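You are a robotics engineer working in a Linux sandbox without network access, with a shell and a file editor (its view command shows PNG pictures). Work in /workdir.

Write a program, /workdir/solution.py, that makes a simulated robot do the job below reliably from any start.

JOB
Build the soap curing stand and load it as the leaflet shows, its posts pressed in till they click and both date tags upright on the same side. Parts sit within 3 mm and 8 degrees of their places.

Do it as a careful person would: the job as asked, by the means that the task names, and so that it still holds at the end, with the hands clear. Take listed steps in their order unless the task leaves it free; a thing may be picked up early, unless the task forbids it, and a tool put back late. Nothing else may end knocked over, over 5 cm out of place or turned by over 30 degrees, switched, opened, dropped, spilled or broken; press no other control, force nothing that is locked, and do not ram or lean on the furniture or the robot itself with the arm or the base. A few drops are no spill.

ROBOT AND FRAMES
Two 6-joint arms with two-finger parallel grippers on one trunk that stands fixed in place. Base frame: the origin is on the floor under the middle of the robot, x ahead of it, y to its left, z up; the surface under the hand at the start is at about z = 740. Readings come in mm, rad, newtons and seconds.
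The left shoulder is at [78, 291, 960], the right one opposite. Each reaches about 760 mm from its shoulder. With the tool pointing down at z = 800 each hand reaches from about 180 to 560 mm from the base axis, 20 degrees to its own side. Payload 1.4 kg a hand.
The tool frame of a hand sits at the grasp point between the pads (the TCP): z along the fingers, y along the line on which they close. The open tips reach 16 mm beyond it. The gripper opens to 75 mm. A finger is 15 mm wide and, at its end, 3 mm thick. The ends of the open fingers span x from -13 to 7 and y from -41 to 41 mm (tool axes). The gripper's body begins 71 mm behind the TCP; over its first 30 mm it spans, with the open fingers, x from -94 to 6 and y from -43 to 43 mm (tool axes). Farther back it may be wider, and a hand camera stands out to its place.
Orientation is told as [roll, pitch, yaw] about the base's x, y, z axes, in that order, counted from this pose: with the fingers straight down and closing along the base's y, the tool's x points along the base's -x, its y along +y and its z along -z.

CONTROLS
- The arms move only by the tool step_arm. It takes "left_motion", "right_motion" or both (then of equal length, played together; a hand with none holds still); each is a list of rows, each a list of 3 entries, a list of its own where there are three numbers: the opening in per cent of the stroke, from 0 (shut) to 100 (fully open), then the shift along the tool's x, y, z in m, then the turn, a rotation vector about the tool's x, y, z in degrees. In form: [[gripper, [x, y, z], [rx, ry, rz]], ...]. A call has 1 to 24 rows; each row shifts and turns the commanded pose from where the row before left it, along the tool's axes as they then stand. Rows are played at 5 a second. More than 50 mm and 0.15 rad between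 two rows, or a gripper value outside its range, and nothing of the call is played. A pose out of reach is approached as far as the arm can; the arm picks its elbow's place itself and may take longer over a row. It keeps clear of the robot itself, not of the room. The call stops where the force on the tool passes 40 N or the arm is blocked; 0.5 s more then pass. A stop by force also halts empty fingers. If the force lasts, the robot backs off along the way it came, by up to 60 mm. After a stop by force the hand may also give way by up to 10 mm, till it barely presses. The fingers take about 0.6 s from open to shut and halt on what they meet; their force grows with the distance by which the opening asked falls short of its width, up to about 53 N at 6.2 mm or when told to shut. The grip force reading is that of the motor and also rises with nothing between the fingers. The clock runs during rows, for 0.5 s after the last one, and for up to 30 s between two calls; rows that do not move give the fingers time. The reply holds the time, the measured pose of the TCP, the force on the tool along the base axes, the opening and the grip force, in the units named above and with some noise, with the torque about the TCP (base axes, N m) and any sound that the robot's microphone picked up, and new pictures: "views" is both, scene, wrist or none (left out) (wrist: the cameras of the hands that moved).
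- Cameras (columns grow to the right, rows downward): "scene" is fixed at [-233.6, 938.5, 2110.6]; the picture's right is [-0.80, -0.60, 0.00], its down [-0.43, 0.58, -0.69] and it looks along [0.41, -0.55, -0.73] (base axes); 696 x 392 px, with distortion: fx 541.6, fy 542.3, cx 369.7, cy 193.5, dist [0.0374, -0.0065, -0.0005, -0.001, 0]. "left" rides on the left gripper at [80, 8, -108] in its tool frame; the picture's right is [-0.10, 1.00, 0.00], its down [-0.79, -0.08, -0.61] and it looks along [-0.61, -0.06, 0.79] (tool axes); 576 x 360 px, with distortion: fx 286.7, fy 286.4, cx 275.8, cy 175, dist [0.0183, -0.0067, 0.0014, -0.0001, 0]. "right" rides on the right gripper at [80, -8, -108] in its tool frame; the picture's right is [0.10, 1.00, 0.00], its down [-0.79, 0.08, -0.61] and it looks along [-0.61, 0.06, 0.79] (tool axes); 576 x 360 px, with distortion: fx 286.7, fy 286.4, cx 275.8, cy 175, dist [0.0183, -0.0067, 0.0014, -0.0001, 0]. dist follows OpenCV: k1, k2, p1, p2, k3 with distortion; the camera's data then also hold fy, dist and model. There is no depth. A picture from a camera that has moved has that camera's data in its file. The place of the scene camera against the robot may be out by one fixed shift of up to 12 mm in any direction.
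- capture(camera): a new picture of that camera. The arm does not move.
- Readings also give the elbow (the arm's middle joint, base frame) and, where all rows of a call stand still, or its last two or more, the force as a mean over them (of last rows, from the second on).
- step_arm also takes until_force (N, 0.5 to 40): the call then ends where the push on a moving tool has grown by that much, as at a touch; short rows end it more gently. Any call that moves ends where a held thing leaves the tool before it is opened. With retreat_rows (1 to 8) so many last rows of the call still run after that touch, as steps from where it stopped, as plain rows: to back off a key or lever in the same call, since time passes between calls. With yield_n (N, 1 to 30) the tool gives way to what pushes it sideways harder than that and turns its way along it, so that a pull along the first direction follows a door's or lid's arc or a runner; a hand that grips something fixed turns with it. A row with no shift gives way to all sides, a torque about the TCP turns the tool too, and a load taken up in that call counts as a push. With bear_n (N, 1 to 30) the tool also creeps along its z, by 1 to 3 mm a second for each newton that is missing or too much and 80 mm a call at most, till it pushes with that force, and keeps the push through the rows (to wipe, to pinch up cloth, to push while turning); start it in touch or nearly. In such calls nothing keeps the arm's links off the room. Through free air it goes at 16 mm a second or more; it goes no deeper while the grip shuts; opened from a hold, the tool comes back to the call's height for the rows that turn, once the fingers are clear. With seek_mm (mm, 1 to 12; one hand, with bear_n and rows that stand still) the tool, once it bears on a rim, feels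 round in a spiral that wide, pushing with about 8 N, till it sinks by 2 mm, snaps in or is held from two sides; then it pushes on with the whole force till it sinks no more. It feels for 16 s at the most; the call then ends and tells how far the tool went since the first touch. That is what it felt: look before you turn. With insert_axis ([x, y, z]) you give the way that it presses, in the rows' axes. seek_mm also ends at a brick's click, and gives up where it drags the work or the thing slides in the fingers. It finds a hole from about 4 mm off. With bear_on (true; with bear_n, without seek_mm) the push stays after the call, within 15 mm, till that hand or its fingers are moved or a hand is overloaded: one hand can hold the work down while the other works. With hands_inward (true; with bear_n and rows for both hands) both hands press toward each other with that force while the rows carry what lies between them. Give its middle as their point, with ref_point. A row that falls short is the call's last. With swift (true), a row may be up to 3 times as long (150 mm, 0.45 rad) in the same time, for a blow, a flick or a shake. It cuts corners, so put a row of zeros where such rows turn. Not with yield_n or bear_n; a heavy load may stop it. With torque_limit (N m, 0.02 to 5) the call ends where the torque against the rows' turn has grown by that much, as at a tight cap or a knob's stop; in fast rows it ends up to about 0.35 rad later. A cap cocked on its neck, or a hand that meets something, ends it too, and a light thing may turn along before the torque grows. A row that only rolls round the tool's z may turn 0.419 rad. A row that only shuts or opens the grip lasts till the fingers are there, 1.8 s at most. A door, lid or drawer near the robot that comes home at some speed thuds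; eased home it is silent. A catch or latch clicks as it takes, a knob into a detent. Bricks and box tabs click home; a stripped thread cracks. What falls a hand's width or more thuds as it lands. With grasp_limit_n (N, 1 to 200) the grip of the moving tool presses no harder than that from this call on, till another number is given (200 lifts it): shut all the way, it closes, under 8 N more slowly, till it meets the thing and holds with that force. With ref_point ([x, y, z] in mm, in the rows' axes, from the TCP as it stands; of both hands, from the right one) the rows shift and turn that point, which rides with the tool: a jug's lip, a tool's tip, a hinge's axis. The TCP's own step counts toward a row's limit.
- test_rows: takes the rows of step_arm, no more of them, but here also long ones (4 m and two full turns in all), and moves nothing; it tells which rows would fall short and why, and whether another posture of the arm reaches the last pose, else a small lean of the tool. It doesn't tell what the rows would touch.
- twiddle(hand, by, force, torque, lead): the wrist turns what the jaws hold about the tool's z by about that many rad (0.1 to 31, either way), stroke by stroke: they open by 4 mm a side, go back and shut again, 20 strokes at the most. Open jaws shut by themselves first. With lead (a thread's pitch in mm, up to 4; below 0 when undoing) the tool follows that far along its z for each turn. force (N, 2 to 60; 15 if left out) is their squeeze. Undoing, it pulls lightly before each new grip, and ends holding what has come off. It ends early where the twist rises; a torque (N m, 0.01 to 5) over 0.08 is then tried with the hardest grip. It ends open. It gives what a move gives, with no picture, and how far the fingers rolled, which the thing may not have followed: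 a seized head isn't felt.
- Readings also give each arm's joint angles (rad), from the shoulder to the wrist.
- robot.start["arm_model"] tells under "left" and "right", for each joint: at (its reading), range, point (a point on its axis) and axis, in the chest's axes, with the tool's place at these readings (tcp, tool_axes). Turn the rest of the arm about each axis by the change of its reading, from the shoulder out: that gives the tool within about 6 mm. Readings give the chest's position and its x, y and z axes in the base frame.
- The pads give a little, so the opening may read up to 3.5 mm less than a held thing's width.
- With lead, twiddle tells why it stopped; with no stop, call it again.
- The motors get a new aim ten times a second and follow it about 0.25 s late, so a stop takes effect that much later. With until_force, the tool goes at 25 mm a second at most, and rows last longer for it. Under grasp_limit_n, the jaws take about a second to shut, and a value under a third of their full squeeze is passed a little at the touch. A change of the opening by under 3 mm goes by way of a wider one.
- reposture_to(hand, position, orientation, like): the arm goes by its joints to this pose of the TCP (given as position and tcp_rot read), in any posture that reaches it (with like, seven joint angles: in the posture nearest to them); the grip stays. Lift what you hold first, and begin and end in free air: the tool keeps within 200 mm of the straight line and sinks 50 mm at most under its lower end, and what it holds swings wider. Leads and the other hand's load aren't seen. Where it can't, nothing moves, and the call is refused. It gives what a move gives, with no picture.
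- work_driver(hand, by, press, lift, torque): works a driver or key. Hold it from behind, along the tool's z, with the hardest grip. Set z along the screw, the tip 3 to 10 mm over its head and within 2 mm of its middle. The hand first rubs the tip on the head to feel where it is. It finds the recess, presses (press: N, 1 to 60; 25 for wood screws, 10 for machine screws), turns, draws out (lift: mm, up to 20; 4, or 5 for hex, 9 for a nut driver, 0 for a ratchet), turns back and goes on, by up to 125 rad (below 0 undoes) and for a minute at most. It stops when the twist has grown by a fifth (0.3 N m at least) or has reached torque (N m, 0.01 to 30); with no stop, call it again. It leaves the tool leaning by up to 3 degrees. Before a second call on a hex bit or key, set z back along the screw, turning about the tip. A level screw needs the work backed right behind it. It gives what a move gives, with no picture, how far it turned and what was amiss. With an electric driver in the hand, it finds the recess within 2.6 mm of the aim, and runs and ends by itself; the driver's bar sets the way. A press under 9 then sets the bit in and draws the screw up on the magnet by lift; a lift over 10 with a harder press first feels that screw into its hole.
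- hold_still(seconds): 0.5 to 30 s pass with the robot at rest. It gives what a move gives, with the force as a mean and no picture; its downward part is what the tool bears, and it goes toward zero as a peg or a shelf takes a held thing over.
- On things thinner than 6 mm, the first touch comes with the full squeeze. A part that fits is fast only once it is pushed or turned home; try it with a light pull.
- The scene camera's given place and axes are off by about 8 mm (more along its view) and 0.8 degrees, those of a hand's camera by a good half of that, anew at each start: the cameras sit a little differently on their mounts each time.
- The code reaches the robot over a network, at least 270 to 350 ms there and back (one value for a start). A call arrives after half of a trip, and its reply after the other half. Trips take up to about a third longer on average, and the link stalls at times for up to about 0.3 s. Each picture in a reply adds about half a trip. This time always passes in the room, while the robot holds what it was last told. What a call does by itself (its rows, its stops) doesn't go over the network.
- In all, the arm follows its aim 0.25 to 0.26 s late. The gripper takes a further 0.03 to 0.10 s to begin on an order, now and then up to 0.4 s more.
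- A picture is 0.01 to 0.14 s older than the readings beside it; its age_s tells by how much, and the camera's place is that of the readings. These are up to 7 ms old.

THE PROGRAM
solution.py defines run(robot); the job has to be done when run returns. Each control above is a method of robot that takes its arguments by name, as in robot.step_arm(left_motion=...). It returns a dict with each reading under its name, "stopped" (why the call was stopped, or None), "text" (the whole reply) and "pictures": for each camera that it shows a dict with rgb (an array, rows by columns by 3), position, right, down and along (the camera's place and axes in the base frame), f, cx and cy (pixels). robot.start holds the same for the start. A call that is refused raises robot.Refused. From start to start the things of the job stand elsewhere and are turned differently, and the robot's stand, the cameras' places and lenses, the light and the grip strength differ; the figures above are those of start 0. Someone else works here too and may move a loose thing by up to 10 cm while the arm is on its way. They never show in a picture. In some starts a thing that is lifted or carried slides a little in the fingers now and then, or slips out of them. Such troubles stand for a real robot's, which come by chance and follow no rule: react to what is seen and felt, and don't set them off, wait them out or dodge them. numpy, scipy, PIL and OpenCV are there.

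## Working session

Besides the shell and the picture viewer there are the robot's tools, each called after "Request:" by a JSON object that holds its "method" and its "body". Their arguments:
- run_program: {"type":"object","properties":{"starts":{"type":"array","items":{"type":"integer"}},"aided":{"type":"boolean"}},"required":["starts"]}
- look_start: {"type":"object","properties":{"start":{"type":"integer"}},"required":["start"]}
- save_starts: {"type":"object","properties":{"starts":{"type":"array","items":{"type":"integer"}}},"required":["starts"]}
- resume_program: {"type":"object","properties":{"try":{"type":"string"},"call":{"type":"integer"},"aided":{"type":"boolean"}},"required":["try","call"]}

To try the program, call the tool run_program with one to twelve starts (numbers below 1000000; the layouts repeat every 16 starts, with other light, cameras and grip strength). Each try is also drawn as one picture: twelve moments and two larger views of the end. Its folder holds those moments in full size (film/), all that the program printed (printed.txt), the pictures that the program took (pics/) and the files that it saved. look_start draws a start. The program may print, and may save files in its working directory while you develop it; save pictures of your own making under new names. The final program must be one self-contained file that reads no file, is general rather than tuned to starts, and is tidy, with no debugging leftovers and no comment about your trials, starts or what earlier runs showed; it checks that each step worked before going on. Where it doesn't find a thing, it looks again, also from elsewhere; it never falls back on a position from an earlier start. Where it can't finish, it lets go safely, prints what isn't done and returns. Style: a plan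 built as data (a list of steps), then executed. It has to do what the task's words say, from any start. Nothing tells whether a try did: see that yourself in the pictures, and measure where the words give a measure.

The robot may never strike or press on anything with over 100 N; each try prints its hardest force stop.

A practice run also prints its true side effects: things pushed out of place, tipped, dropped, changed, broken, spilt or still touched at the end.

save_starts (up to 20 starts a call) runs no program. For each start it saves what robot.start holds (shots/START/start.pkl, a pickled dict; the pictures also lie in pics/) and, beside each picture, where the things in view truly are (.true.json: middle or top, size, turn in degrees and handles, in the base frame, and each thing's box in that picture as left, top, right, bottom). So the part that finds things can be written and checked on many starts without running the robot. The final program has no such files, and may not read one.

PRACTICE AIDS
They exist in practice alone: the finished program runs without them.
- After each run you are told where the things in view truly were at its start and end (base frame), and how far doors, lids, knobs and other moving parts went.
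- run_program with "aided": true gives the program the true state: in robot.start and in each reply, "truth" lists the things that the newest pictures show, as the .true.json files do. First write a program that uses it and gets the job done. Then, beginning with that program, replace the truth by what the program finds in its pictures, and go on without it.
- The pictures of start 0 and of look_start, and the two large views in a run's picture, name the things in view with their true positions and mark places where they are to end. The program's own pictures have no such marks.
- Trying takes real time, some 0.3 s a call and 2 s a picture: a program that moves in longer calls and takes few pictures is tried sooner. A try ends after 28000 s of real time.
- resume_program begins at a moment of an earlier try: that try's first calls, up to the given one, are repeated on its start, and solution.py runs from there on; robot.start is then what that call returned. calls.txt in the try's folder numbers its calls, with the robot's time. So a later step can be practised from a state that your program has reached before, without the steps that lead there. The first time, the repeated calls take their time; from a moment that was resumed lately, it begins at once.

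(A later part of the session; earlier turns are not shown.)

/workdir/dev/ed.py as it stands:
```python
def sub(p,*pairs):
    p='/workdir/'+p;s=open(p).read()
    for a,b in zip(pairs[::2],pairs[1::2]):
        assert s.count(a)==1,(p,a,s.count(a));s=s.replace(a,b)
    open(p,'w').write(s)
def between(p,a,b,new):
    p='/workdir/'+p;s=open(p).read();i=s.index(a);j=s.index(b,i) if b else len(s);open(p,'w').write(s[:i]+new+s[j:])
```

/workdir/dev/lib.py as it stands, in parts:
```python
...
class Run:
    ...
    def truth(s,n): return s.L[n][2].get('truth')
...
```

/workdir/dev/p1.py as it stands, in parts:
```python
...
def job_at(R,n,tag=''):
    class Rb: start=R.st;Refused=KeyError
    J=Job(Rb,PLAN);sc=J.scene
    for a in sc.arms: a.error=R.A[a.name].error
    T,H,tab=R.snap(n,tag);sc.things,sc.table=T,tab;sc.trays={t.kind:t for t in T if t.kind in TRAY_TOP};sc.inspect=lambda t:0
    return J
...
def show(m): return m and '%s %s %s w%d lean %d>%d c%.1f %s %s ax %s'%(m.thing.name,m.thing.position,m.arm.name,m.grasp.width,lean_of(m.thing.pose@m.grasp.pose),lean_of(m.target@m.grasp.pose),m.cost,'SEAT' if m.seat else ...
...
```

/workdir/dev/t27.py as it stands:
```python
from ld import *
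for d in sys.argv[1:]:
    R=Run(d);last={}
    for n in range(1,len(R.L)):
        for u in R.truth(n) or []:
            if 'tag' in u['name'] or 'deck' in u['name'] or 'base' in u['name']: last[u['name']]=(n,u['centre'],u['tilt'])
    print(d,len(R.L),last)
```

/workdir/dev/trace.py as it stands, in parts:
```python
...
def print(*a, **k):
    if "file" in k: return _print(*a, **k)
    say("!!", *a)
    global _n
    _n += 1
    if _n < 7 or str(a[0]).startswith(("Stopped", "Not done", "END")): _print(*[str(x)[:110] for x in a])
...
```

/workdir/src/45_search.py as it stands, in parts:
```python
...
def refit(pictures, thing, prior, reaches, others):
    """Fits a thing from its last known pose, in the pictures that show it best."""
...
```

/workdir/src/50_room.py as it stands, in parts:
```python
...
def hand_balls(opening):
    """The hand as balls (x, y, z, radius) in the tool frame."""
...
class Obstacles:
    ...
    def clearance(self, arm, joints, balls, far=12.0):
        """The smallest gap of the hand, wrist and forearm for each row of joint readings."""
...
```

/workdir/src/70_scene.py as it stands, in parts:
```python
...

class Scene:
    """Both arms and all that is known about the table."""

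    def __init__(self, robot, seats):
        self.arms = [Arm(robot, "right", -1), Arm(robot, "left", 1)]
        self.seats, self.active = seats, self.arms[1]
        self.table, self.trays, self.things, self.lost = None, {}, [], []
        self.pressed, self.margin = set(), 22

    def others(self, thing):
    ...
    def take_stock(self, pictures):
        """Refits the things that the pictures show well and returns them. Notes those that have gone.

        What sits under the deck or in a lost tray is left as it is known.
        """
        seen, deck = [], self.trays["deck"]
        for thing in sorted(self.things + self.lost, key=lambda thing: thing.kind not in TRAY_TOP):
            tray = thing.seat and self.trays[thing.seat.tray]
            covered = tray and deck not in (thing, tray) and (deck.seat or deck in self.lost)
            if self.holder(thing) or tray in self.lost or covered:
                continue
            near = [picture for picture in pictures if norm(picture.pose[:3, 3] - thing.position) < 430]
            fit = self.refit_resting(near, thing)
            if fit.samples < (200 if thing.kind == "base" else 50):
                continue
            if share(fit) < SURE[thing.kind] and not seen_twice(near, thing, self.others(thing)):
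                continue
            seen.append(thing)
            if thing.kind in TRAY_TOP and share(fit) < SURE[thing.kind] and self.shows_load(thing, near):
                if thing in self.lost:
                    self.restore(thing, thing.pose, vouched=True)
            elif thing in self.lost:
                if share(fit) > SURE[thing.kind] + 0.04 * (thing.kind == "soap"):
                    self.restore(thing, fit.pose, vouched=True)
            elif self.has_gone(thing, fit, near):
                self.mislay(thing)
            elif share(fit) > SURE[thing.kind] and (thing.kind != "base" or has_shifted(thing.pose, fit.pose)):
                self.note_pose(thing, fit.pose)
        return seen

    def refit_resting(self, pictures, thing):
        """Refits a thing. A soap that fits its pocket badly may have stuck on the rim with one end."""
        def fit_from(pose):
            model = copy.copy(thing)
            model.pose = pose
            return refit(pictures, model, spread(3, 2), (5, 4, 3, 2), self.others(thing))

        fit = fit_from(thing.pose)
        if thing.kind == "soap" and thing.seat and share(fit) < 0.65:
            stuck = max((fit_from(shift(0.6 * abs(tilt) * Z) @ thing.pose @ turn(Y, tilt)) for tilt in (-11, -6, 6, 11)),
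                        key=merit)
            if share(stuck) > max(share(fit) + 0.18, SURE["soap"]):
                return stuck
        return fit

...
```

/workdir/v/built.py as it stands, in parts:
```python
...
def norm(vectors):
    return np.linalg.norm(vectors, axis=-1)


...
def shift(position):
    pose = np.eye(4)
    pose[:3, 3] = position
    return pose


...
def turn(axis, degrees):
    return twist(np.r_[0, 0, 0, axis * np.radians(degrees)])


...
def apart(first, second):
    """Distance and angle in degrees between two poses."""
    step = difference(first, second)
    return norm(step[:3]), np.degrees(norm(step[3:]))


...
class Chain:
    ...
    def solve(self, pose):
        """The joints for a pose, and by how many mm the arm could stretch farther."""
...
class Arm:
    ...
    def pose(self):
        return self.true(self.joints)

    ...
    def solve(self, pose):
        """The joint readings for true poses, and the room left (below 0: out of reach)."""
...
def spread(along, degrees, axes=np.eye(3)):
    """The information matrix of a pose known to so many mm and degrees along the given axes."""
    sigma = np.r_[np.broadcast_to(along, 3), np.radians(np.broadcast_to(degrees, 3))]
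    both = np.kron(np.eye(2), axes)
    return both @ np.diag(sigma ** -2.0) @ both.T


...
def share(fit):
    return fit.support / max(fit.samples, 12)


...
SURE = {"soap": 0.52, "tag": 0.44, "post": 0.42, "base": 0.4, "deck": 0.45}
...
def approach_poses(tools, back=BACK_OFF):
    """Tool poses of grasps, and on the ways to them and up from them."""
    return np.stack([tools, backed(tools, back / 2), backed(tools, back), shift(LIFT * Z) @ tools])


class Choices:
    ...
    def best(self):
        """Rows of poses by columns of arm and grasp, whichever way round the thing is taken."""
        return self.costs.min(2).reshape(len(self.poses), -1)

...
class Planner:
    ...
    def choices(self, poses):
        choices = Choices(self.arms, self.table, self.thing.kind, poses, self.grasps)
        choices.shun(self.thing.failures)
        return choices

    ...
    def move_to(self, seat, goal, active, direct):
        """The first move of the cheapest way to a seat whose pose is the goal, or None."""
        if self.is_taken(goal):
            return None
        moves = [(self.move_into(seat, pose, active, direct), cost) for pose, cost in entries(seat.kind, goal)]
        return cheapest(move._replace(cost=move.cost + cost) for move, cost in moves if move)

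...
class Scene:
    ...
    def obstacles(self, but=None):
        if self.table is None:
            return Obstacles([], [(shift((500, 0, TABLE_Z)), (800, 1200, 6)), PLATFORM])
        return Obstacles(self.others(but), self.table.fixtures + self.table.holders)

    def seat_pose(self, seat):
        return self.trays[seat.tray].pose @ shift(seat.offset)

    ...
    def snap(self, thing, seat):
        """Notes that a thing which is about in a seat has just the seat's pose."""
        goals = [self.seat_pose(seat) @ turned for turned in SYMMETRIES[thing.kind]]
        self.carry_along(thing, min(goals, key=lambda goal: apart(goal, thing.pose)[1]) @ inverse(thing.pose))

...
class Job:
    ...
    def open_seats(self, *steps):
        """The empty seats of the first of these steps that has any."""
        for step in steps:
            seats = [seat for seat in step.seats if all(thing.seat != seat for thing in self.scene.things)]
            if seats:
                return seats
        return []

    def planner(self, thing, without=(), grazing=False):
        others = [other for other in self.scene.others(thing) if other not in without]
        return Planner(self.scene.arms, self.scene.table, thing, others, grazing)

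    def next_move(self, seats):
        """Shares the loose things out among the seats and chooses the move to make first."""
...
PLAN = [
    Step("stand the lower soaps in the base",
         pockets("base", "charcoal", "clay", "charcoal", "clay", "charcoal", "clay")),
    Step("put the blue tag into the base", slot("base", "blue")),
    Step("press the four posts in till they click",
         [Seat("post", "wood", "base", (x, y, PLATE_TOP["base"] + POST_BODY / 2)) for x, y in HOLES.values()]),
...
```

```bash
cd /workdir/dev && cat p1.py; grep -n "SURE =" -A3 ../src/*.py; grep -n "def refit" -A22 ../src/45_search.py ../src/40_trays.py | head -50; cat > t34.py <<'E'
# seated tags in every take_stock: seated fit against tilted fits
from p1 import *
np.set_printoptions(precision=0)
for d in sys.argv[1:]:
    R=Run(d)
    for x in R.S:
        if x[1]!='stock': continue
        n=x[0];ns=[]
        for m in range(n,max(0,n-9),-1):
            if R.L[m][0]=='capture':
                if any(y[0]==m and y[1]!='stock' and m!=n and not y[1].startswith(('move','mislay','search')) for y in R.S) or any(y[0]==m and m!=n and y[1]=='stock' for y in R.S): break
                ns.append(m)
        ns=ns[:3]
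        T=R.snap(n,'stock')[0]
        tags=[t for t in T if t.kind=='tag' and t.seat]
        deck=[t for t in T if t.kind=='deck']
        tags=[t for t in tags if t.seat.tray=='deck' or not (deck and deck[0].seat)]
        if not tags: continue
        P=[R.pic(m) for m in ns]
        for t in tags:
            near=[p for p in P if norm(p.pose[:3,3]-t.position)<430];O=[u for u in T if u is not t]
            def ff(M):
                m=copy.copy(t);m.pose=M;return refit(near,m,spread(3,2),(5,4,3,2),O)
            f=ff(t.pose)
            if f.samples<50: 
                print(d[4:],n,t.colour,'few',f.samples);continue
            g=max((ff(shift((0.3*abs(a)+r)*Z)@t.pose@turn(X,a)) for a in (-24,-16,-8,8,16,24) for r in (0,5)),key=merit)
            u=[u for m in ns for u in R.truth(m) or [] if t.colour in u['name'] and 'tag' in u['name']]
            print(d[4:],n,t.colour,'seat %.2f/%d %.1f/%.1f'%(share(f),f.samples,*apart(t.pose,f.pose)),'tilt %.2f/%d %.1f/%.1f'%(share(g),g.samples,*apart(t.pose,g.pose)),u and (u[0]['centre'][2],u[0]['tilt']))
E
(timeout 560 python t34.py $(cd ../runs; ls -d 032_*) > /tmp/a.txt 2>&1 &  timeout 560 python t34.py $(cd ../runs; ls -d 031_*) > /tmp/b.txt 2>&1; wait); cat /tmp/a.txt /tmp/b.txt
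```

```text
from ld import *
def job_at(R,n,tag=''):
    class Rb: start=R.st;Refused=KeyError
    J=Job(Rb,PLAN);sc=J.scene
    for a in sc.arms: a.error=R.A[a.name].error
    T,H,tab=R.snap(n,tag);sc.things,sc.table=T,tab;sc.trays={t.kind:t for t in T if t.kind in TRAY_TOP};sc.inspect=lambda t:0
    return J
def lean_of(M): return int(np.degrees(np.arctan2(-M[2,0],-M[2,2])))
def show(m): return m and '%s %s %s w%d lean %d>%d c%.1f %s %s ax %s'%(m.thing.name,m.thing.position,m.arm.name,m.grasp.width,lean_of(m.thing.pose@m.grasp.pose),lean_of(m.target@m.grasp.pose),m.cost,'SEAT' if m.seat else 'STAGE',m.target[:3,3],m.target[:3,2])
if __name__=='__main__':
    R=Run('024_start44')
    for n,tag in ((399,'move'),(418,'stock')):
        J=job_at(R,n,tag);sc=J.scene
        print([(t.name,t.position.round().tolist(),bool(t.seat)) for t in sc.things if t.kind in('post','base','deck')])
        t=[t for t in sc.things if t.kind=='post' and not t.seat][0];print(t.pose)
        seat=J.open_seats(PLAN[2])[0];print(sc.seat_pose(seat)[:3,3])
        pl=J.planner(t);b=pl.source.best()[0].reshape(2,-1);print(np.isfinite(b).sum(1))
        st=pl.choices([sc.seat_pose(seat)]);st.check(0,pl.obstacles,leaving=True);g=st.best()[0].reshape(2,-1)
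        for k,a in enumerate(sc.arms): print(a.name,'src',[(i,round(float(c),1)) for i,c in enumerate(b[k]) if np.isfinite(c)],'goal',[(i,round(float(c),1)) for i,c in enumerate(g[k]) if np.isfinite(c)])
        t0=time.time();m=pl.move_to(seat,sc.seat_pose(seat),sc.arms[1],False);print(show(m),time.time()-t0)
../src/45_search.py:88:SURE = {"soap": 0.52, "tag": 0.44, "post": 0.42, "base": 0.4, "deck": 0.45}
../src/45_search.py-89-CELL, POST_PITCH = np.array([5.0, 5.0, 10.0]), 52.0
../src/45_search.py-90-
../src/45_search.py-91-
../src/45_search.py:238:def refit(pictures, thing, prior, reaches, others):
../src/45_search.py-239-    """Fits a thing from its last known pose, in the pictures that show it best."""
../src/45_search.py-240-    def worth(picture):
../src/45_search.py-241-        points = carry(thing.pose, thing.shape.edges[::7, :3])
../src/45_search.py-242-        return picture.sees(points, picture.project(points)).mean() / norm(thing.position - picture.pose[:3, 3])
../src/45_search.py-243-
../src/45_search.py-244-    near = [other for other in others if other is not thing and
../src/45_search.py-245-            (other.kind in TRAY_TOP or norm(other.position - thing.position) < 160)]
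../src/45_search.py-246-    return fit_edges(sorted(pictures, key=worth)[-6:], thing, thing.pose, prior, reaches, near)
start114 229 blue seat 0.85/84 2.0/0.7 tilt 0.81/87 2.4/7.7 (784.0, 0)
start114 318 blue seat 0.93/80 1.2/0.6 tilt 0.69/84 2.7/6.9 (784.0, 0)
start114 501 orange seat 0.84/80 1.2/0.4 tilt 0.59/82 2.3/6.7 (874.0, 0)
start115 174 blue seat 0.90/64 1.8/0.5 tilt 0.58/64 2.7/6.7 (784.0, 6)
start115 268 blue few 33
start115 274 blue few 44
start115 305 blue seat 0.87/70 1.9/0.6 tilt 0.67/69 2.3/7.0 (784.0, 6)
start115 482 orange seat 0.37/52 3.9/0.3 tilt 0.88/48 4.4/16.7 (880.0, 20)
start117 203 blue seat 0.89/80 2.3/0.7 tilt 0.54/86 4.6/6.5 (784.0, 0)
start117 282 blue seat 0.75/84 2.3/0.8 tilt 0.63/87 3.5/6.5 (784.0, 0)
start117 458 orange seat 0.78/80 2.3/0.6 tilt 0.58/80 3.0/7.0 (874.0, 6)
start117 462 orange seat 0.60/76 3.0/0.8 tilt 0.36/79 2.2/7.0 (874.0, 6)
start118 182 blue seat 0.76/72 1.1/1.0 tilt 0.69/82 6.0/7.0 (784.0, 0)
start118 255 blue seat 0.84/76 2.3/1.0 tilt 0.62/76 1.1/7.5 (784.0, 0)
start118 259 blue few 40
start118 446 orange seat 0.86/80 1.5/1.0 tilt 0.69/80 1.8/7.3 (874.0, 5)
start118 450 orange seat 0.82/80 1.5/0.8 tilt 0.58/83 2.5/6.6 (874.0, 5)
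start119 175 blue seat 0.83/80 2.0/0.8 tilt 0.64/90 6.5/6.8 (784.0, 0)
start119 249 blue seat 0.77/80 0.5/1.0 tilt 0.65/82 1.1/7.2 (784.0, 0)
start119 253 blue few 40
start119 421 orange seat 0.78/80 0.6/0.2 tilt 0.54/82 2.0/6.8 (874.0, 5)
start120 211 blue seat 0.91/80 2.2/0.8 tilt 0.65/82 3.3/6.2 (784.0, 0)
start120 294 blue seat 0.97/84 1.8/0.7 tilt 0.69/84 2.8/6.6 (784.0, 0)
start120 471 orange seat 0.89/80 1.9/0.6 tilt 0.61/80 2.0/6.8 (874.0, 5)
start120 475 orange seat 0.85/80 2.1/0.8 tilt 0.62/80 2.2/6.8 (874.0, 5)
start121 234 blue seat 0.91/80 1.9/0.4 tilt 0.61/84 2.9/6.7 (784.0, 3)
start121 315 blue seat 0.93/84 2.8/0.6 tilt 0.62/86 5.1/6.1 (784.0, 0)
start121 489 orange seat 0.79/80 2.5/0.4 tilt 0.51/82 3.0/6.6 (874.0, 6)
start123 188 blue seat 0.77/80 1.4/0.9 tilt 0.65/80 2.5/7.5 (784.0, 6)
start123 267 blue seat 0.70/80 3.2/1.4 tilt 0.56/80 3.7/7.5 (784.0, 6)
start123 271 blue few 38
start123 443 orange seat 0.83/80 1.5/0.9 tilt 0.58/80 2.3/7.4 (874.0, 6)
start124 196 blue seat 0.86/80 1.2/0.7 tilt 0.58/86 5.3/6.5 (784.0, 0)
start124 275 blue seat 0.93/84 2.3/0.6 tilt 0.64/84 3.1/6.4 (784.0, 0)
start124 468 orange seat 0.93/80 1.7/0.5 tilt 0.60/82 2.5/6.5 (874.0, 0)
start125 200 blue seat 0.96/83 1.3/0.6 tilt 0.70/85 2.3/6.7 (784.0, 0)
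start125 232 blue few 48
start125 285 blue seat 0.82/80 1.3/0.6 tilt 0.60/82 2.1/7.0 (784.0, 0)
start125 445 orange seat 0.78/80 1.6/1.4 tilt 0.58/80 2.2/7.3 (874.0, 6)
start125 449 orange seat 0.80/83 1.5/0.9 tilt 0.52/84 4.7/7.7 (874.0, 6)
start126 186 blue seat 0.84/80 1.0/0.6 tilt 0.64/84 3.3/7.4 (784.0, 0)
start126 214 blue few 0
start126 273 blue seat 0.82/83 1.0/0.7 tilt 0.55/85 2.2/6.9 (784.0, 0)
start126 438 orange seat 0.86/80 1.5/0.6 tilt 0.55/85 2.6/6.5 (874.0, 6)
start126 442 orange seat 0.86/80 1.2/0.4 tilt 0.56/83 2.2/6.5 (874.0, 6)
start127 251 blue seat 0.80/74 2.1/0.6 tilt 0.86/84 8.2/8.2 (784.0, 0)
start127 329 blue seat 0.82/84 2.3/0.7 tilt 0.52/87 3.0/6.6 (784.0, 0)
start127 501 orange seat 0.83/80 1.6/0.5 tilt 0.63/80 2.2/6.9 (874.0, 6)
start127 505 orange seat 0.82/80 1.7/0.4 tilt 0.59/80 2.6/6.9 (874.0, 6)
start104 203 blue seat 0.94/80 1.5/0.7 tilt 0.70/85 2.5/6.4 (784.0, 0)
start104 279 blue seat 0.96/84 3.1/0.7 tilt 0.65/84 4.2/6.4 (784.0, 0)
start104 552 orange seat 0.87/84 2.4/0.3 tilt 0.58/87 2.8/6.6 (874.0, 0)
start105 227 blue seat 0.96/80 1.2/0.5 tilt 0.70/85 2.3/6.5 (784.0, 0)
start105 253 blue few 0
start105 319 blue few 40
start105 325 blue seat 0.82/95 0.9/0.9 tilt 0.53/96 0.8/5.8 (784.0, 0)
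start105 332 blue few 40
start105 338 blue few 22
start105 392 blue seat 0.82/76 1.6/0.6 tilt 0.55/82 3.6/7.3 (784.0, 0)
start105 397 blue few 38
start105 572 orange seat 0.88/80 1.5/0.4 tilt 0.52/82 2.1/6.7 (874.0, 6)
start105 576 orange seat 0.83/80 1.9/0.4 tilt 0.55/80 2.1/6.6 (874.0, 6)
start106 189 blue seat 0.80/83 1.8/1.0 tilt 0.56/80 1.6/7.3 (784.0, 6)
start106 268 blue seat 0.88/76 2.1/0.8 tilt 0.56/78 2.1/6.4 (784.0, 6)
start106 448 orange seat 0.77/76 1.0/0.3 tilt 0.50/80 0.6/7.1 (874.0, 6)
start107 191 blue seat 0.84/68 1.4/0.3 tilt 0.63/70 1.9/7.0 (784.0, 0)
start107 265 blue seat 0.84/80 1.0/0.5 tilt 0.58/80 1.4/7.2 (784.0, 0)
start107 422 orange seat 0.84/80 0.8/0.8 tilt 0.59/80 1.3/7.0 (874.0, 5)
start107 426 orange seat 0.84/80 1.1/1.0 tilt 0.59/83 1.4/6.8 (874.0, 5)
start108 201 blue seat 0.94/80 1.0/0.4 tilt 0.66/82 2.0/6.6 (784.0, 0)
start108 282 blue seat 0.77/85 1.7/0.8 tilt 0.56/84 2.3/6.5 (784.0, 0)
start108 475 orange seat 0.82/80 1.3/0.5 tilt 0.60/82 2.5/6.7 (874.0, 6)
start108 479 orange seat 0.83/80 1.6/0.4 tilt 0.57/80 1.5/6.8 (874.0, 6)
start109 195 blue seat 0.97/80 1.4/0.4 tilt 0.75/82 2.5/7.0 (784.0, 0)
start109 280 blue seat 0.86/74 1.2/0.7 tilt 0.66/75 1.8/7.1 (784.0, 0)
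start109 285 blue few 40
start109 471 orange seat 0.85/80 1.1/0.7 tilt 0.60/80 1.7/6.9 (874.0, 5)
start110 180 blue seat 0.89/69 1.0/0.6 tilt 0.55/70 1.6/7.1 (784.0, 0)
start110 213 blue few 0
start110 264 blue seat 0.78/66 1.0/0.4 tilt 0.59/65 0.8/7.6 (784.0, 0)
start110 268 blue seat 0.73/80 0.3/0.3 tilt 0.64/80 1.6/7.9 (784.0, 0)
start110 436 orange seat 0.81/80 1.2/1.1 tilt 0.57/80 2.3/7.7 (874.0, 6)
start110 440 orange seat 0.78/80 1.5/1.0 tilt 0.57/83 2.0/7.1 (874.0, 6)
start111 231 blue seat 0.71/76 1.1/0.8 tilt 0.72/89 7.2/7.1 (784.0, 0)
start111 313 blue seat 0.77/82 1.6/0.9 tilt 0.56/87 2.5/6.7 (784.0, 0)
start111 495 orange seat 0.86/80 1.6/0.4 tilt 0.61/80 2.2/6.8 (874.0, 5)
start111 499 orange seat 0.84/80 2.0/0.4 tilt 0.59/80 2.6/6.8 (874.0, 5)
start112 176 blue seat 0.96/80 1.9/0.2 tilt 0.68/87 2.7/6.9 (784.0, 0)
start112 255 blue seat 0.95/80 1.6/1.0 tilt 0.64/84 2.7/6.3 (784.0, 0)
start112 427 orange seat 0.75/83 1.6/0.8 tilt 0.54/80 2.2/7.4 (874.0, 6)
start112 431 orange seat 0.79/83 1.4/0.8 tilt 0.55/80 1.8/6.9 (874.0, 6)
start113 229 blue seat 0.79/83 2.0/1.0 tilt 0.57/80 2.3/7.3 (784.0, 6)
start113 305 blue seat 0.86/80 2.1/0.7 tilt 0.52/80 2.9/6.5 (784.0, 6)
start113 463 orange seat 0.82/78 0.8/0.3 tilt 0.56/80 0.9/7.1 (874.0, 6)
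start113 467 orange seat 0.83/78 1.0/0.4 tilt 0.55/80 1.0/6.8 (874.0, 6)
start116 204 blue seat 0.93/80 1.5/0.6 tilt 0.61/84 2.8/6.3 (784.0, 0)
start116 295 blue seat 0.76/80 0.6/1.0 tilt 0.56/80 2.1/6.9 (784.0, 0)
start116 299 blue few 40
start116 482 orange seat 0.82/80 1.2/0.6 tilt 0.57/80 2.3/6.9 (874.0, 6)
start122 184 blue seat 0.85/83 1.4/1.1 tilt 0.63/80 1.8/7.1 (784.0, 5)
start122 264 blue seat 0.88/76 2.6/0.8 tilt 0.58/78 3.2/6.4 (784.0, 6)
start122 441 orange seat 0.84/80 2.3/0.2 tilt 0.58/80 3.0/7.0 (874.0, 6)
```

```bash
cd /workdir/dev && cat > e1.py <<'E'
from ed import sub
sub('src/70_scene.py',
'''class Scene:
    """Both arms''','''def stuck_poses(thing):
    """Poses of a soap or a tag that has stuck on the rim of its seat with one end."""
    if thing.kind == "soap":
        return [shift(0.6 * abs(tilt) * Z) @ thing.pose @ turn(Y, tilt) for tilt in (-11, -6, 6, 11)]
    return [shift((0.3 * abs(tilt) + rise) * Z) @ thing.pose @ turn(X, tilt)
            for tilt in (-26, -18, -10, 10, 18, 26) for rise in (0, 5)]


class Scene:
    """Both arms''',
'''        """Refits a thing. A soap that fits its pocket badly may have stuck on the rim with one end."""''',
'''        """Refits a thing. A soap or a tag that fits its seat badly may have stuck on the rim."""''',
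'''        if thing.kind == "soap" and thing.seat and share(fit) < 0.65:
            stuck = max((fit_from(shift(0.6 * abs(tilt) * Z) @ thing.pose @ turn(Y, tilt)) for tilt in (-11, -6, 6, 11)),
                        key=merit)
            if share(stuck) > max(share(fit) + 0.18, SURE["soap"]):''',
'''        if thing.kind in ("soap", "tag") and thing.seat and share(fit) < 0.65:
            stuck = max(map(fit_from, stuck_poses(thing)), key=merit)
            if share(stuck) > max(share(fit) + 0.18, SURE["soap"]):''',
'''(200 if thing.kind == "base" else 50):''','''(200 if thing.kind == "base" else 45):''')
E
python e1.py; cat > t35.py <<'E'
from p1 import *
R=Run('032_start115');J=job_at(R,482,'stock');sc=J.scene
sc.pressed={t.seat for t in sc.things if t.seat}
t=[t for t in sc.things if t.colour=='orange'][0];print(t.seat,t.pose)
sc.take_stock([R.pic(480),R.pic(482)]);print(t.seat,t.pose,[u.name for u in sc.things if not u.seat])
t0=time.time();print(show(J.next_move(J.open_seats(*PLAN))),time.time()-t0)
E
timeout 300 python t35.py; cat ../src/40_trays.py
```

```text
Seat(kind='tag', colour='orange', tray='deck', offset=(-36.1, 0, np.float64(28.0))) [[ -1.    -0.02   0.   586.89]
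 [  0.02  -1.     0.   -78.29]
 [ -0.    -0.     1.   874.  ]
 [  0.     0.     0.     1.  ]]
None [[ -1.    -0.02  -0.01 587.53]
 [  0.02  -0.95  -0.31 -80.06]
 [ -0.    -0.31   0.95 878.1 ]
 [  0.     0.     0.     1.  ]] ['base', 'orange tag']
orange tag [587.53 -80.06 878.1 ] right w0 lean 42>42 c-9.5 STAGE [ 601.   -112.36  878.1 ] ax [-0.01 -0.31  0.95] 7.8088696002960205
# ----------------------------------------------------- the trays, and calibration by them

def floor_plan(corner, size, cell, height):
    """A level grid of points; rows run along x and columns along y."""
    xs, ys = (corner[k] + cell * np.arange(int(size[k] / cell)) for k in (0, 1))
    return np.stack(np.meshgrid(xs, ys, [height], indexing="ij"), -1)[:, :, 0]


def patch(half, yaw, cell, size):
    """A turned rectangle as a filter kernel for such a grid."""
    points = floor_plan((-size * cell, -size * cell), [(2 * size + 1.5) * cell] * 2, cell, 0)
    local = abs(points @ turn(Z, yaw)[:3, :2])
    return np.clip((np.array(half[:2]) - local) / cell + 0.5, 0, 1).prod(-1).astype(np.float32)


def spot_trays(picture):
    """Finds base and deck as long wooden patches and fits them. The darker one is the base."""
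    cell = 5.0
    grid = floor_plan((200, -650), (560, 1100), cell, MAT_Z + 20)
    pixels = picture.project(grid)
    rgb, seen = picture.colours(pixels) + 10, picture.sees(grid, pixels).astype(np.float32)
    warmth = np.log(rgb[..., 0] / rgb[..., 2])
    wooden = np.tanh((warmth - np.percentile(warmth[seen > 0], 20) - 0.35) * 6).astype(np.float32) * seen
    yaws, scores = np.arange(-24, 25, 4), []
    for yaw in yaws:
        inner, outer = patch((46, 172), yaw, cell, 44), patch((76, 210), yaw, cell, 44)
        ring = outer - patch((60, 190), yaw, cell, 44)
        scores.append(cv2.filter2D(wooden, -1, inner / inner.sum() - ring / ring.sum(), borderType=0))
    best, best_yaw, found = np.max(scores, 0), np.argmax(scores, 0), []
    for _ in range(4):
        cell_at = np.unravel_index(best.argmax(), best.shape)
        guess = level(np.r_[grid[cell_at][:2], MAT_Z], yaws[best_yaw[cell_at]])
        inside = np.all(abs(carry(inverse(guess), grid)[..., :2]) < (45, 170), -1) & (seen > 0)
        best[np.all(abs(carry(inverse(guess), grid)[..., :2]) < (80, 200), -1)] = -9
        for kind, colour in (("base", "brown"), ("deck", "wood")):
            thing = Thing(kind, colour, guess)
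            fit = max((fit_edges([picture], thing, guess @ shift((x, y, 0)), spread(30, 5), (12, 9, 6, 4, 3, 2))
                       for x in (-7, 7) for y in (-24, -8, 8, 24)), key=lambda fit: fit.support)
            thing.pose = fit.pose
            if share(fit) > 0.55 and fit.support > 120 and inside.any():
                found.append((thing, fit.support, np.median(rgb[inside][:, 1])))
    pairs = [(base, deck) for base, deck in itertools.permutations(found, 2)
             if (base[0].kind, deck[0].kind) == ("base", "deck") and base[2] < 0.8 * deck[2]]
    if not pairs:
        return None
    base, deck = max(pairs, key=lambda pair: pair[0][1] + pair[1][1])
    return base[0], deck[0]


def sight_trays(picture, trays):
    """Fits the trays in a picture whose camera may point several degrees off."""
    logs = np.log(picture.rgb.astype(np.float32) + 10)
    maps = []
    for channel in (logs[..., 0] - logs[..., 2], logs[..., 0]):
        right, down = (cv2.Sobel(channel, -1, k, 1 - k) / 4 for k in (1, 0))
        for cos, sin, _ in spokes(12).tolist():
            fall = (-(right * cos + down * sin) - abs(right * sin - down * cos) - 0.02).clip(0, 0.12)
            maps.append(cv2.GaussianBlur(cv2.dilate(fall, np.ones((5, 5))), (0, 0), 1.5)[::2, ::2])
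    maps = np.pad(np.array(maps), ((0, 0), (60, 60), (60, 60)))
    samples = [visible_edges(picture, tray, tray.pose) for tray in trays]
    points, normals, kinds = (np.concatenate(part)[::3] for part in zip(*samples))
    camera, steps, tried = picture.pose, np.arange(-4, 5, 1), []
    for right, down, roll in itertools.product(range(-48, 49, 16), range(-48, 49, 16), range(-6, 7, 2)):
        picture.pose = camera @ twist(np.r_[0, 0, 0, np.array([down, right]) / picture.focal, np.radians(roll)])
        across = normals @ picture.pose[:3, :3]
        layer = (np.round(np.arctan2(across[:, 1], across[:, 0]) * 6 / np.pi) % 12 + 12 * kinds).astype(int)
        at = (picture.project(points) / 2).round().clip(-50, picture.size // 2 + 50).astype(int) + 60
        votes = maps[layer[:, None, None], at[:, 1, None, None] + steps[:, None], at[:, 0, None, None] + steps].sum(0)
        row, column = np.unravel_index(votes.argmax(), votes.shape)
        rest = np.array([steps[row], -steps[column]]) * 2 / picture.focal
        tried.append((votes.max(), picture.pose @ twist(np.r_[0, 0, 0, rest, 0])))
    picture.pose = camera
    starts = [camera @ inverse(pose) for _, pose in sorted(tried, key=lambda trial: -trial[0])[:4]]
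    return [max((fit_edges([picture], tray, start @ tray.pose, spread(15, 2), (10, 7, 5, 3, 2, 2))
                 for start in starts), key=lambda fit: fit.support) for tray in trays]


FINGERTIP = np.array([7.5, 0.0, 12.7])


def find_fingertip(pictures):
    """Where the camera sees the shut fingers' tip: their outline is in all its pictures."""
    edges = 0
    for picture in pictures:
        logs = np.log(picture.rgb.astype(np.float32) + 10)
        edges += np.minimum(np.hypot(norm(cv2.Sobel(logs, -1, 1, 0)), norm(cv2.Sobel(logs, -1, 0, 1))), 3)
    flank = [(0, side * (2.2 + 0.152 * back), -back) for back in range(2, 23) for side in (-1, 1)]
    outline = FINGERTIP + np.array(flank + [(0, y, 0) for y in np.linspace(-1, 1, 9)])
    pixels = picture.project(carry(picture.tool, np.vstack([outline, outline * (1, 0, 1) - 3 * Z, FINGERTIP])))
    offset = np.zeros(2)
    for step, count, calm in ((1.0, 24, 1), (0.1, 15, 0)):
        tries = offset + step * np.array(list(itertools.product(range(-count, count + 1), repeat=2)))
        at = (pixels[None, :-1] + tries[:, None]).astype(np.float32)
        on, within = np.split(cv2.remap(edges, at[..., 0], at[..., 1], cv2.INTER_CUBIC), 2, axis=1)
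        offset = tries[(on.sum(1) - calm * within.sum(1)).argmax()]
    return (pixels[-1] + offset - picture.centre) / picture.focal


Sighting = namedtuple("Sighting", "picture tray in_camera weight")
ERROR_SIGMA = np.r_[np.radians([0.3, 0.3, 0.3, 4, 4, 4]), 30, 30, 30, 5, 5, 5, np.radians([0.5] * 3)]


def sighting(picture, tray, fit):
    """A tray's pose as one camera saw it, weighted in the tray's own axes."""
    axes = np.kron(np.eye(2), fit.pose[:3, :3])
    variance = inverse(axes.T @ fit.information @ axes + spread(50, 10)) + inverse(spread(0.6, 0.15))
    return Sighting(picture, tray, inverse(picture.pose) @ fit.pose, np.linalg.cholesky(inverse(variance)).T)


def calibrate(arms, trays, sightings):
    """Fits the arms' errors and the trays' places so that all sightings agree."""
    def apply(values):
        for k, arm in enumerate(arms):
            arm.error = values[15 * k:15 * k + 15]
        for tray, (x, y, yaw) in zip(trays, values[30:].reshape(-1, 3)):
            tray.pose = level((x, y, MAT_Z), yaw)

    def misfit(seen):
        arm = seen.picture.arm
        return seen.weight @ difference(seen.tray.pose, arm.true(seen.picture.joints) @ arm.eye @ seen.in_camera)

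    def belief(arm):
        """The errors are small, and nearly cancel at the TCP in front of the shoulder."""
        ahead = hand_pose(arm.chain.shoulder + (340, 0, -60))
        astray = arm.true(arm.chain.solve(ahead)[0])[:3, 3] - ahead[:3, 3]
        tip = carry(inverse(arm.eye), FINGERTIP)
        tip_astray = [] if arm.fingertip is None else (tip[:2] / tip[2] - arm.fingertip) / (0.002, 0.004)
        return np.r_[arm.error / ERROR_SIGMA, astray / (1.5, 3, 1.5), tip_astray]

    def residuals(values):
        apply(values)
        return np.concatenate([misfit(seen) for seen in sightings] + [belief(arm) for arm in arms])

    values = np.r_[arms[0].error, arms[1].error,
                   np.ravel([(*tray.position[:2], heading(tray.pose[:3, 0])) for tray in trays])]
    probes = np.diag(np.r_[ERROR_SIGMA, ERROR_SIGMA, np.ones(3 * len(trays))] * 1e-3)
    for k in range(6):
        now = residuals(values)
        if k % 3 == 0:
            slopes = np.array([residuals(values + probe) - now for probe in probes]).T
        weights = np.ones(len(now))
        sizes = norm(now[:6 * len(sightings)].reshape(-1, 6))
        weights[:6 * len(sightings)] = np.repeat(1 / (1 + (sizes / max(4, 2 * np.median(sizes))) ** 2), 6)
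        values = values - probes @ np.linalg.solve(slopes.T * weights @ slopes, slopes.T * weights @ now)
    apply(values)
    return np.array([norm(misfit(seen)) for seen in sightings])


def face_slot(tray, pictures):
    """Turns the tray's frame round if the pictures show its slot on the other side."""
    darkness = []
    for side in (1, -1):
        lines = np.array([[(side * (SLOT_X + x), y, TRAY_TOP[tray.kind]) for y in range(-16, 17, 4)]
                          for x in (-6, -1, 0, 1, 6)], float)
        ratios = []
        for picture in pictures:
            points = carry(tray.pose, lines)
            pixels = picture.project(points)
            if picture.sees(points, pixels).all():
                light = np.median(picture.colours(pixels)[..., 0], 1) + 5
                ratios.append(light[1:4].min() / light[[0, 4]].min())
        darkness.append(np.median(ratios) if ratios else 0.9)
    if darkness[1] < darkness[0]:
        tray.pose = tray.pose @ turn(Z, 180)
    return darkness
```

```bash
cd /workdir/dev && cat ../src/50_room.py; cat > t35.py <<'E'
from p1 import *
R=Run('032_start115');J=job_at(R,482,'stock');sc=J.scene
sc.pressed={t.seat for t in sc.things if t.seat}
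t=[t for t in sc.things if t.colour=='orange'][0];seat=t.seat
sc.take_stock([R.pic(480),R.pic(482)])
for g in (False,True):
    pl=J.planner(t,grazing=g);b=pl.source.best()[0].reshape(2,-1);print('grazing',g,np.isfinite(b).sum(1))
    raw=pl.choices([t.pose]);print('reach only',np.isfinite(raw.best()[0].reshape(2,-1)).sum(1))
    for d in (True,False): print(show(pl.move_to(seat,sc.seat_pose(seat),sc.arms[0],d)))
for k,arm in enumerate(sc.arms):
    some=np.isfinite(raw.costs[0,k]);tools=t.pose@raw.copies[some]
    joints,room=arm.solve(approach_poses(tools))
    gap=pl.obstacles.clearance(arm,joints.reshape(-1,6),hand_balls(13)).reshape(room.shape)
    for i in np.argsort(-np.minimum(gap.min(0)-2,room.min(0)+3))[:6]: print(arm.name,tools[i][:3,3],tools[i][:3,2],room[:,i],gap[:,i])
E
timeout 300 python t35.py
```

```text
# ------------------------------------------------------------------------- keeping clear

def hand_balls(opening):
    """The hand as balls (x, y, z, radius) in the tool frame."""
    body = [(x, y, z, 13) for x in np.linspace(-83, -4, 5) for y in (-33, -11, 11, 33) for z in (-76, -96)]
    motor = [(-44, 0, -122, 42), (-44, 0, -160, 42)]
    camera = [(87, 0, -117, 22)] + [(x, 0, -112, 10) for x in (18, 36, 54)]
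    fingers = finger_points(opening)
    return np.vstack([np.c_[fingers, np.zeros(len(fingers))], body, motor, camera])


def surface_points(thing, spacing=14):
    """Points over the boxes of a thing, in its own frame."""
    points = []
    for centre, half in thing.shape.boxes:
        grid = np.array(list(itertools.product(*(np.linspace(-1, 1, 2 + int(2 * h / spacing)) for h in half))))
        points.append(centre + half * grid[abs(grid).max(1) == 1])
    return np.vstack(points)


class Obstacles:
    """Boxes to keep clear of. With grazing, the hand may brush the things."""

    def __init__(self, things, fixtures=(), grazing=False):
        self.things, self.grazing = things, grazing
        boxes = [(thing.pose @ shift(centre), np.maximum(half - 4 * grazing, 1))
                 for thing in things for centre, half in thing.shape.boxes]
        poses, halves = zip(*(boxes + list(fixtures)))
        self.poses, self.halves = np.array(poses), np.array(halves, float)
        self.extent = (abs(self.poses[:, :3, :3]) @ self.halves[..., None])[..., 0]

    def gaps(self, points, radii=0.0, far=40.0):
        """How far each ball stays from the nearest box, up to far."""
        gaps = np.full(points.shape[:-1], far)
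        radii = np.broadcast_to(radii, gaps.shape)
        cloud, centres = points.reshape(-1, 3), self.poses[:, :3, 3]
        away = np.maximum(cloud.min(0, initial=1e9) - centres, centres - cloud.max(0, initial=-1e9)) - self.extent
        some = away.max(1) < far + radii.max(initial=0)
        for pose, half, extent in zip(self.poses[some], self.halves[some], self.extent[some]):
            near = (abs(points - pose[:3, 3]) - extent).max(-1) < far + radii
            if near.any():
                beyond = abs((points[near] - pose[:3, 3]) @ pose[:3, :3]) - half
                gap = norm(np.maximum(beyond, 0)) + np.minimum(beyond.max(1), 0) - radii[near]
                gaps[near] = np.minimum(gaps[near], gap)
        return gaps

    def clearance(self, arm, joints, balls, far=12.0):
        """The smallest gap of the hand, wrist and forearm for each row of joint readings."""
        tools = arm.true(joints)
        points = balls[:, :3] @ np.swapaxes(tools[:, :3, :3], 1, 2) + tools[:, None, :3, 3]
        elbow, end, wrist = np.split(arm.chain.links(arm.true_joints(joints)), 3, axis=1)
        forearm = end + (elbow - end) * np.array([[0], [0.25], [0.5], [0.75], [1]])
        motor = wrist + 58 * unit(np.cross(wrist - end, np.cross(Z, wrist - arm.chain.shoulder)))
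        radii = np.r_[balls[:, 3], [45] * 5, 38]
        return self.gaps(np.concatenate([points, forearm, motor], 1), radii, far).min(1)


def raised(arm, joints, height, pull):
    """Joints that take the tool up to a height and nearer to the shoulder, as far as they can."""
    pose = arm.chain.forward(joints)
    inward = unit((arm.chain.shoulder - pose[:3, 3]) * (1, 1, 0))
    joints = arm.chain.solve(shift(max(0, height - pose[2, 3]) * Z + pull * inward) @ pose)[0]
    joints = joints + max(0, FOREARM_BEND + 0.45 - joints[2]) * np.array([0, -0.5, 1, -0.5, 0, 0])
    return np.clip(joints, JOINT_LOW + 0.07, JOINT_HIGH - 0.07)


def eased(arm, corners, pace):
    """Joint readings along the corners, in rows that start and end gently, and the way gone.

    A nearly stretched arm goes slowly, since its elbow swings far for a short step.
    """
    fine = np.vstack([np.linspace(a, b, 30) for a, b in zip(corners, corners[1:])])
    poses = arm.chain.forward(fine)
    turned = np.linalg.norm(np.diff(poses[:, :3, :3], axis=0), axis=(1, 2)) * 215
    gone = np.r_[0, np.cumsum(np.maximum(norm(np.diff(poses[:, :3, 3], axis=0)), turned))]
    paces = np.minimum(pace, np.minimum(12 + gone, 6 + 0.5 * (gone[-1] - gone)))
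    paces, marks = np.minimum(paces, 7 + 0.5 * arm.chain.solve(poses)[1]), [0.0]
    while marks[-1] < gone[-1] or len(marks) == 1:
        marks.append(min(gone[-1], marks[-1] + np.interp(marks[-1], gone, paces)))
    return np.stack([np.interp(marks, gone, column) for column in fine.T], 1), np.array(marks)


def route(arm, goal, obstacles, margin):
    """The lowest way to the goal joints that keeps the hand and its load clear of things."""
    balls = hand_balls(max(arm.width, arm.opening))
    if arm.load:
        points = carry(arm.hold, surface_points(arm.load))
        balls = np.vstack([balls, np.c_[points, np.zeros(len(points))]])
    best = None
    for height, pull in ((0, 0), (880, 0), (920, 0), (960, 0), (960, 70), (1010, 0), (1010, 70), (1070, 100)):
        vias = [raised(arm, end, height, pull) for end in (arm.joints, goal)] if height else []
        way, gone = eased(arm, [arm.joints] + vias + [goal], 32 if arm.load else 40)
        gaps = obstacles.clearance(arm, np.vstack([way, (way[1:] + way[:-1]) / 2]), balls, margin + 2.0)
        gone = np.r_[gone, (gone[1:] + gone[:-1]) / 2]
        wanted = np.minimum(gaps[0] + 0.15 * gone, gaps[len(way) - 1] + 0.15 * (gone.max() - gone)) - 2
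        lack = (np.minimum(wanted, margin) - gaps).max()
        if best is None or lack < best[0]:
            best = lack, way[1:], gaps.min() - min(gaps[0], gaps[len(way) - 1], 4)
        if lack <= 0:
            break
    if best[2] < -3:
        raise Trouble("no free way")
    return best[1]


grazing False [0 0]
reach only [18  0]
None
None
grazing True [0 0]
reach only [18  0]
None
None
right [572.67 -84.22 891.74] [ 0.71  0.21 -0.67] [105.02 107.18 107.24  96.43] [-0.36  4.56 12.   11.86]
right [572.03 -83.57 889.81] [ 0.79  0.18 -0.58] [129.67 134.17 136.42 121.86] [-0.43  2.98 12.   10.55]
right [573.56 -84.84 893.58] [ 0.62  0.23 -0.75] [78.38 78.46 76.62 69.35] [-0.72  6.45 12.   12.  ]
right [587.56 -78.35 898.58] [ 0.02  0.74 -0.67] [  0.25  -5.3  -12.43  -4.91] [-12.19   0.65  12.     0.39]
right [587.55 -78.79 898.04] [ 0.02  0.8  -0.6 ] [ 4.38 -0.95 -7.88 -0.1 ] [-13.98  -9.85  12.    -8.67]
right [587.2  -95.45 892.97] [ 0.02  0.74 -0.67] [  0.7   -4.98 -12.22  -4.2 ] [-14.97  -2.    12.    -5.09]
```

```bash
cd /workdir/runs && python - <<'E'
import glob,re
for d in sorted(glob.glob('02[6-9]_*')+glob.glob('03*')):
    L=open(d+'/log.txt').read().split('\n');mv=None
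    for i,l in enumerate(L):
        if l.startswith('MOVE'): mv=l;i0=i
        if 'HOME' in l and 'tag' in l:
            z=float(re.findall(r'([\d.]+) *\]',mv)[-1])
            if abs(z-784)>2 and abs(z-874)>2 or int(d.split('start')[1])%16==3 or float(l.split()[-1])>1.8:
                S=[];
                for k in range(i-1,i0,-1):
                    if 'sunk to' in L[k]:
                        f=re.search(r'F \[([^\]]*)\]',L[k-1]).group(1).split()[2]
                        S.append('%s:%s/F%s'%(L[k].split()[2],re.search(r'\[([^\]]*)\]',L[k]).group(1).split()[2],f))
                print(d,mv[5:11],re.search(r'(left|right) w\d+ lean \S+',mv).group(0),z,'HOME',l.split()[-1],' '.join(S[::-1][-6:]))
E
```

```text
028_start65 orange right w3 lean 29>29 878.8 HOME -2.2 2:1.1/F-0.4 -3:-2.9/F2.7
028_start67 blue t right w3 lean 24>25 788.8 HOME -1.8 2:3.8/F1.8 -3:-1.8/F2.6
028_start67 orange right w3 lean 40>40 878.8 HOME -0.1 2:4./F0.8 -3:-0.1/F2.7
028_start68 orange right w3 lean 19>20 878.8 HOME -1.5 2:1.5/F1.1 -3:-2.1/F2.5
028_start73 orange right w3 lean 19>20 878.8 HOME -2.6 2:0.4/F3. -3:-2.4/F3.1
029_start81 orange right w3 lean 40>40 878.8 HOME -2.7 2:0.5/F0.7 -3:-3.4/F3.
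029_start83 blue t right w3 lean 24>25 788.8 HOME -2.9 2:2.7/F1.4 -3:-2.4/F1.
029_start83 orange right w3 lean 41>40 878.8 HOME 0.6 2:2.1/F3.1 -3:0.3/F6.5
029_start84 orange right w3 lean 19>20 878.8 HOME 1.2 2:4.2/F6.4 -3:2.8/F5.2 -8:1.2/F14.7
029_start89 orange right w3 lean 24>25 878.8 HOME -3.9 2:-0.7/F1. -3:-4./F5.4
029_start90 orange right w3 lean 29>29 878.8 HOME -2.0 2:2.2/F1.2 -3:-2.2/F2.7
030_start100 orange right w3 lean 19>20 878.8 HOME -1.5 2:0.3/F1.4 -3:-2.2/F3.1
030_start97 orange right w3 lean 40>40 878.8 HOME -1.8 2:2.1/F0.1 -3:-2.5/F3.4
030_start99 blue t right w3 lean 24>25 788.8 HOME -1.5 -3:4.8/F9.8 -8:3.2/F14.6 -12:2.3/F19.5 11:11.3/F-0.7 2:3.8/F2.2 -3:-0.2/F2.9
030_start99 orange right w3 lean 41>40 878.8 HOME -0.9 2:3./F1. -3:-1.2/F0.6
031_start105 orange right w3 lean 24>25 878.8 HOME -5.9 2:4.3/F8.7 -3:3.4/F11.9 -8:-5.8/F5.8
031_start106 orange right w3 lean 29>29 878.8 HOME -1.0 2:2.2/F1.3 -3:-1./F1.2
031_start111 blue t right w3 lean 9>10 784.0 HOME 2.8 7:11.6/F11. 16:14.5/F0.8 7:9.6/F1.6 2:4.4/F1.6 -3:2.4/F11.2
031_start113 orange right w3 lean 40>40 878.8 HOME 0.2 2:5.9/F8.3 11:9.4/F-0.3 2:3.9/F2. -3:-0.1/F4.1
031_start116 orange right w3 lean 19>20 878.8 HOME -1.5 2:1.5/F-2.1 -3:-1.8/F2.4
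031_start122 orange right w3 lean 29>29 878.8 HOME -3.3 2:6.1/F8.2 11:12.1/F-1.1 2:0.5/F0.8 -3:-3.3/F4.2
032_start115 blue t right w3 lean 24>25 788.8 HOME -2.1 2:0.5/F1.9 -3:-2.1/F3.
032_start115 orange right w3 lean 40>40 878.8 HOME 2.5 2:5.9/F4.8 -3:4.5/F10.8 -8:3.3/F13.7 -12:2.5/F16.2
032_start121 orange right w3 lean 25>25 878.8 HOME -1.6 2:2.6/F2. -3:-1.6/F5.1
```

```bash
cd /workdir/dev && grep -n "swung\|askew" ../src/*.py ../dev/trace.py | cut -c1-170; timeout 100 python t27.py 029_start84
```

```text
../src/60_planner.py:4:Move = namedtuple("Move", "cost thing arm grasp askew target seat")
../src/60_planner.py:9:# Fingers that close askew to a soap by so many degrees turn it square to themselves.
../src/60_planner.py:72:def opening_for(width, askew):
../src/60_planner.py:73:    """An opening that just lets the fingers pass a thing, which may stand askew to them."""
../src/60_planner.py:74:    return min(STROKE, width + 10 + 1.3 * abs(askew))
../src/60_planner.py:104:def swung(pose, yaw):
../src/60_planner.py:139:    def check(self, row, obstacles, real=None, askew=0, leaving=False):
../src/60_planner.py:144:        self.costs[row, ..., widths + bool(askew) * (10 + 0.7 * abs(askew)) > STROKE] = np.inf
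../src/60_planner.py:145:        if askew:
../src/60_planner.py:153:                balls = hand_balls(release_for(width) + OVERSHOOT if leaving else opening_for(width, askew))
../src/60_planner.py:187:        self.askew = ASKEW if thing.kind == "soap" and not self.holder else ASKEW[:1]
../src/60_planner.py:194:            self.source = self.choices([swung(thing.pose, askew) for askew in self.askew])
../src/60_planner.py:288:        return Move(cost, self.thing, arm, grasp._replace(pose=taken @ grasp.pose), self.askew[first], target, None)
../src/60_planner.py:318:            totals = self.source.best() + by_grasp + switch + ASKEW_COST * abs(self.askew)[:, None]
../src/60_planner.py:323:                self.source.check(first, self.obstacles, self.thing, self.askew[first])
../src/80_job.py:47:        return swung(self.thing.pose, self.move.askew) @ self.move.grasp.pose
../src/80_job.py:51:        least, obstacles = opening_for(self.move.grasp.width, self.move.askew), self.scene.obstacles(self.thing)
../src/80_job.py:115:        self.arm.grip(opening_for(self.move.grasp.width, self.move.askew))
../src/80_job.py:121:        """Finds how the thing sits in the fingers, in which it may have slid or swung. A soap seldom swings."""
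../src/80_job.py:394:            tools = approach_poses(np.array([swung(thing.pose, move.askew), move.target]) @ move.grasp.pose)
../src/80_job.py:396:            balls = hand_balls(opening_for(move.grasp.width, move.askew))
../dev/trace.py:33:    say("MOVE", m.thing.name, m.thing.position, m.arm.name, "w%d lean %d>%d askew %s cost %.1f" % (m.grasp.width, lean_of(m.thing.pose @ m.grasp.pose),
029_start84 891 {'curing stand base': (890, [586.0, -122.0, 761.0], 0), 'upper deck': (890, [587.0, -122.0, 875.0], 0), 'blue date tag': (890, [551.0, -123.0, 784.0], 0), 'orange date tag': (890, [514.0, -144.0, 748.0], 90)}
```

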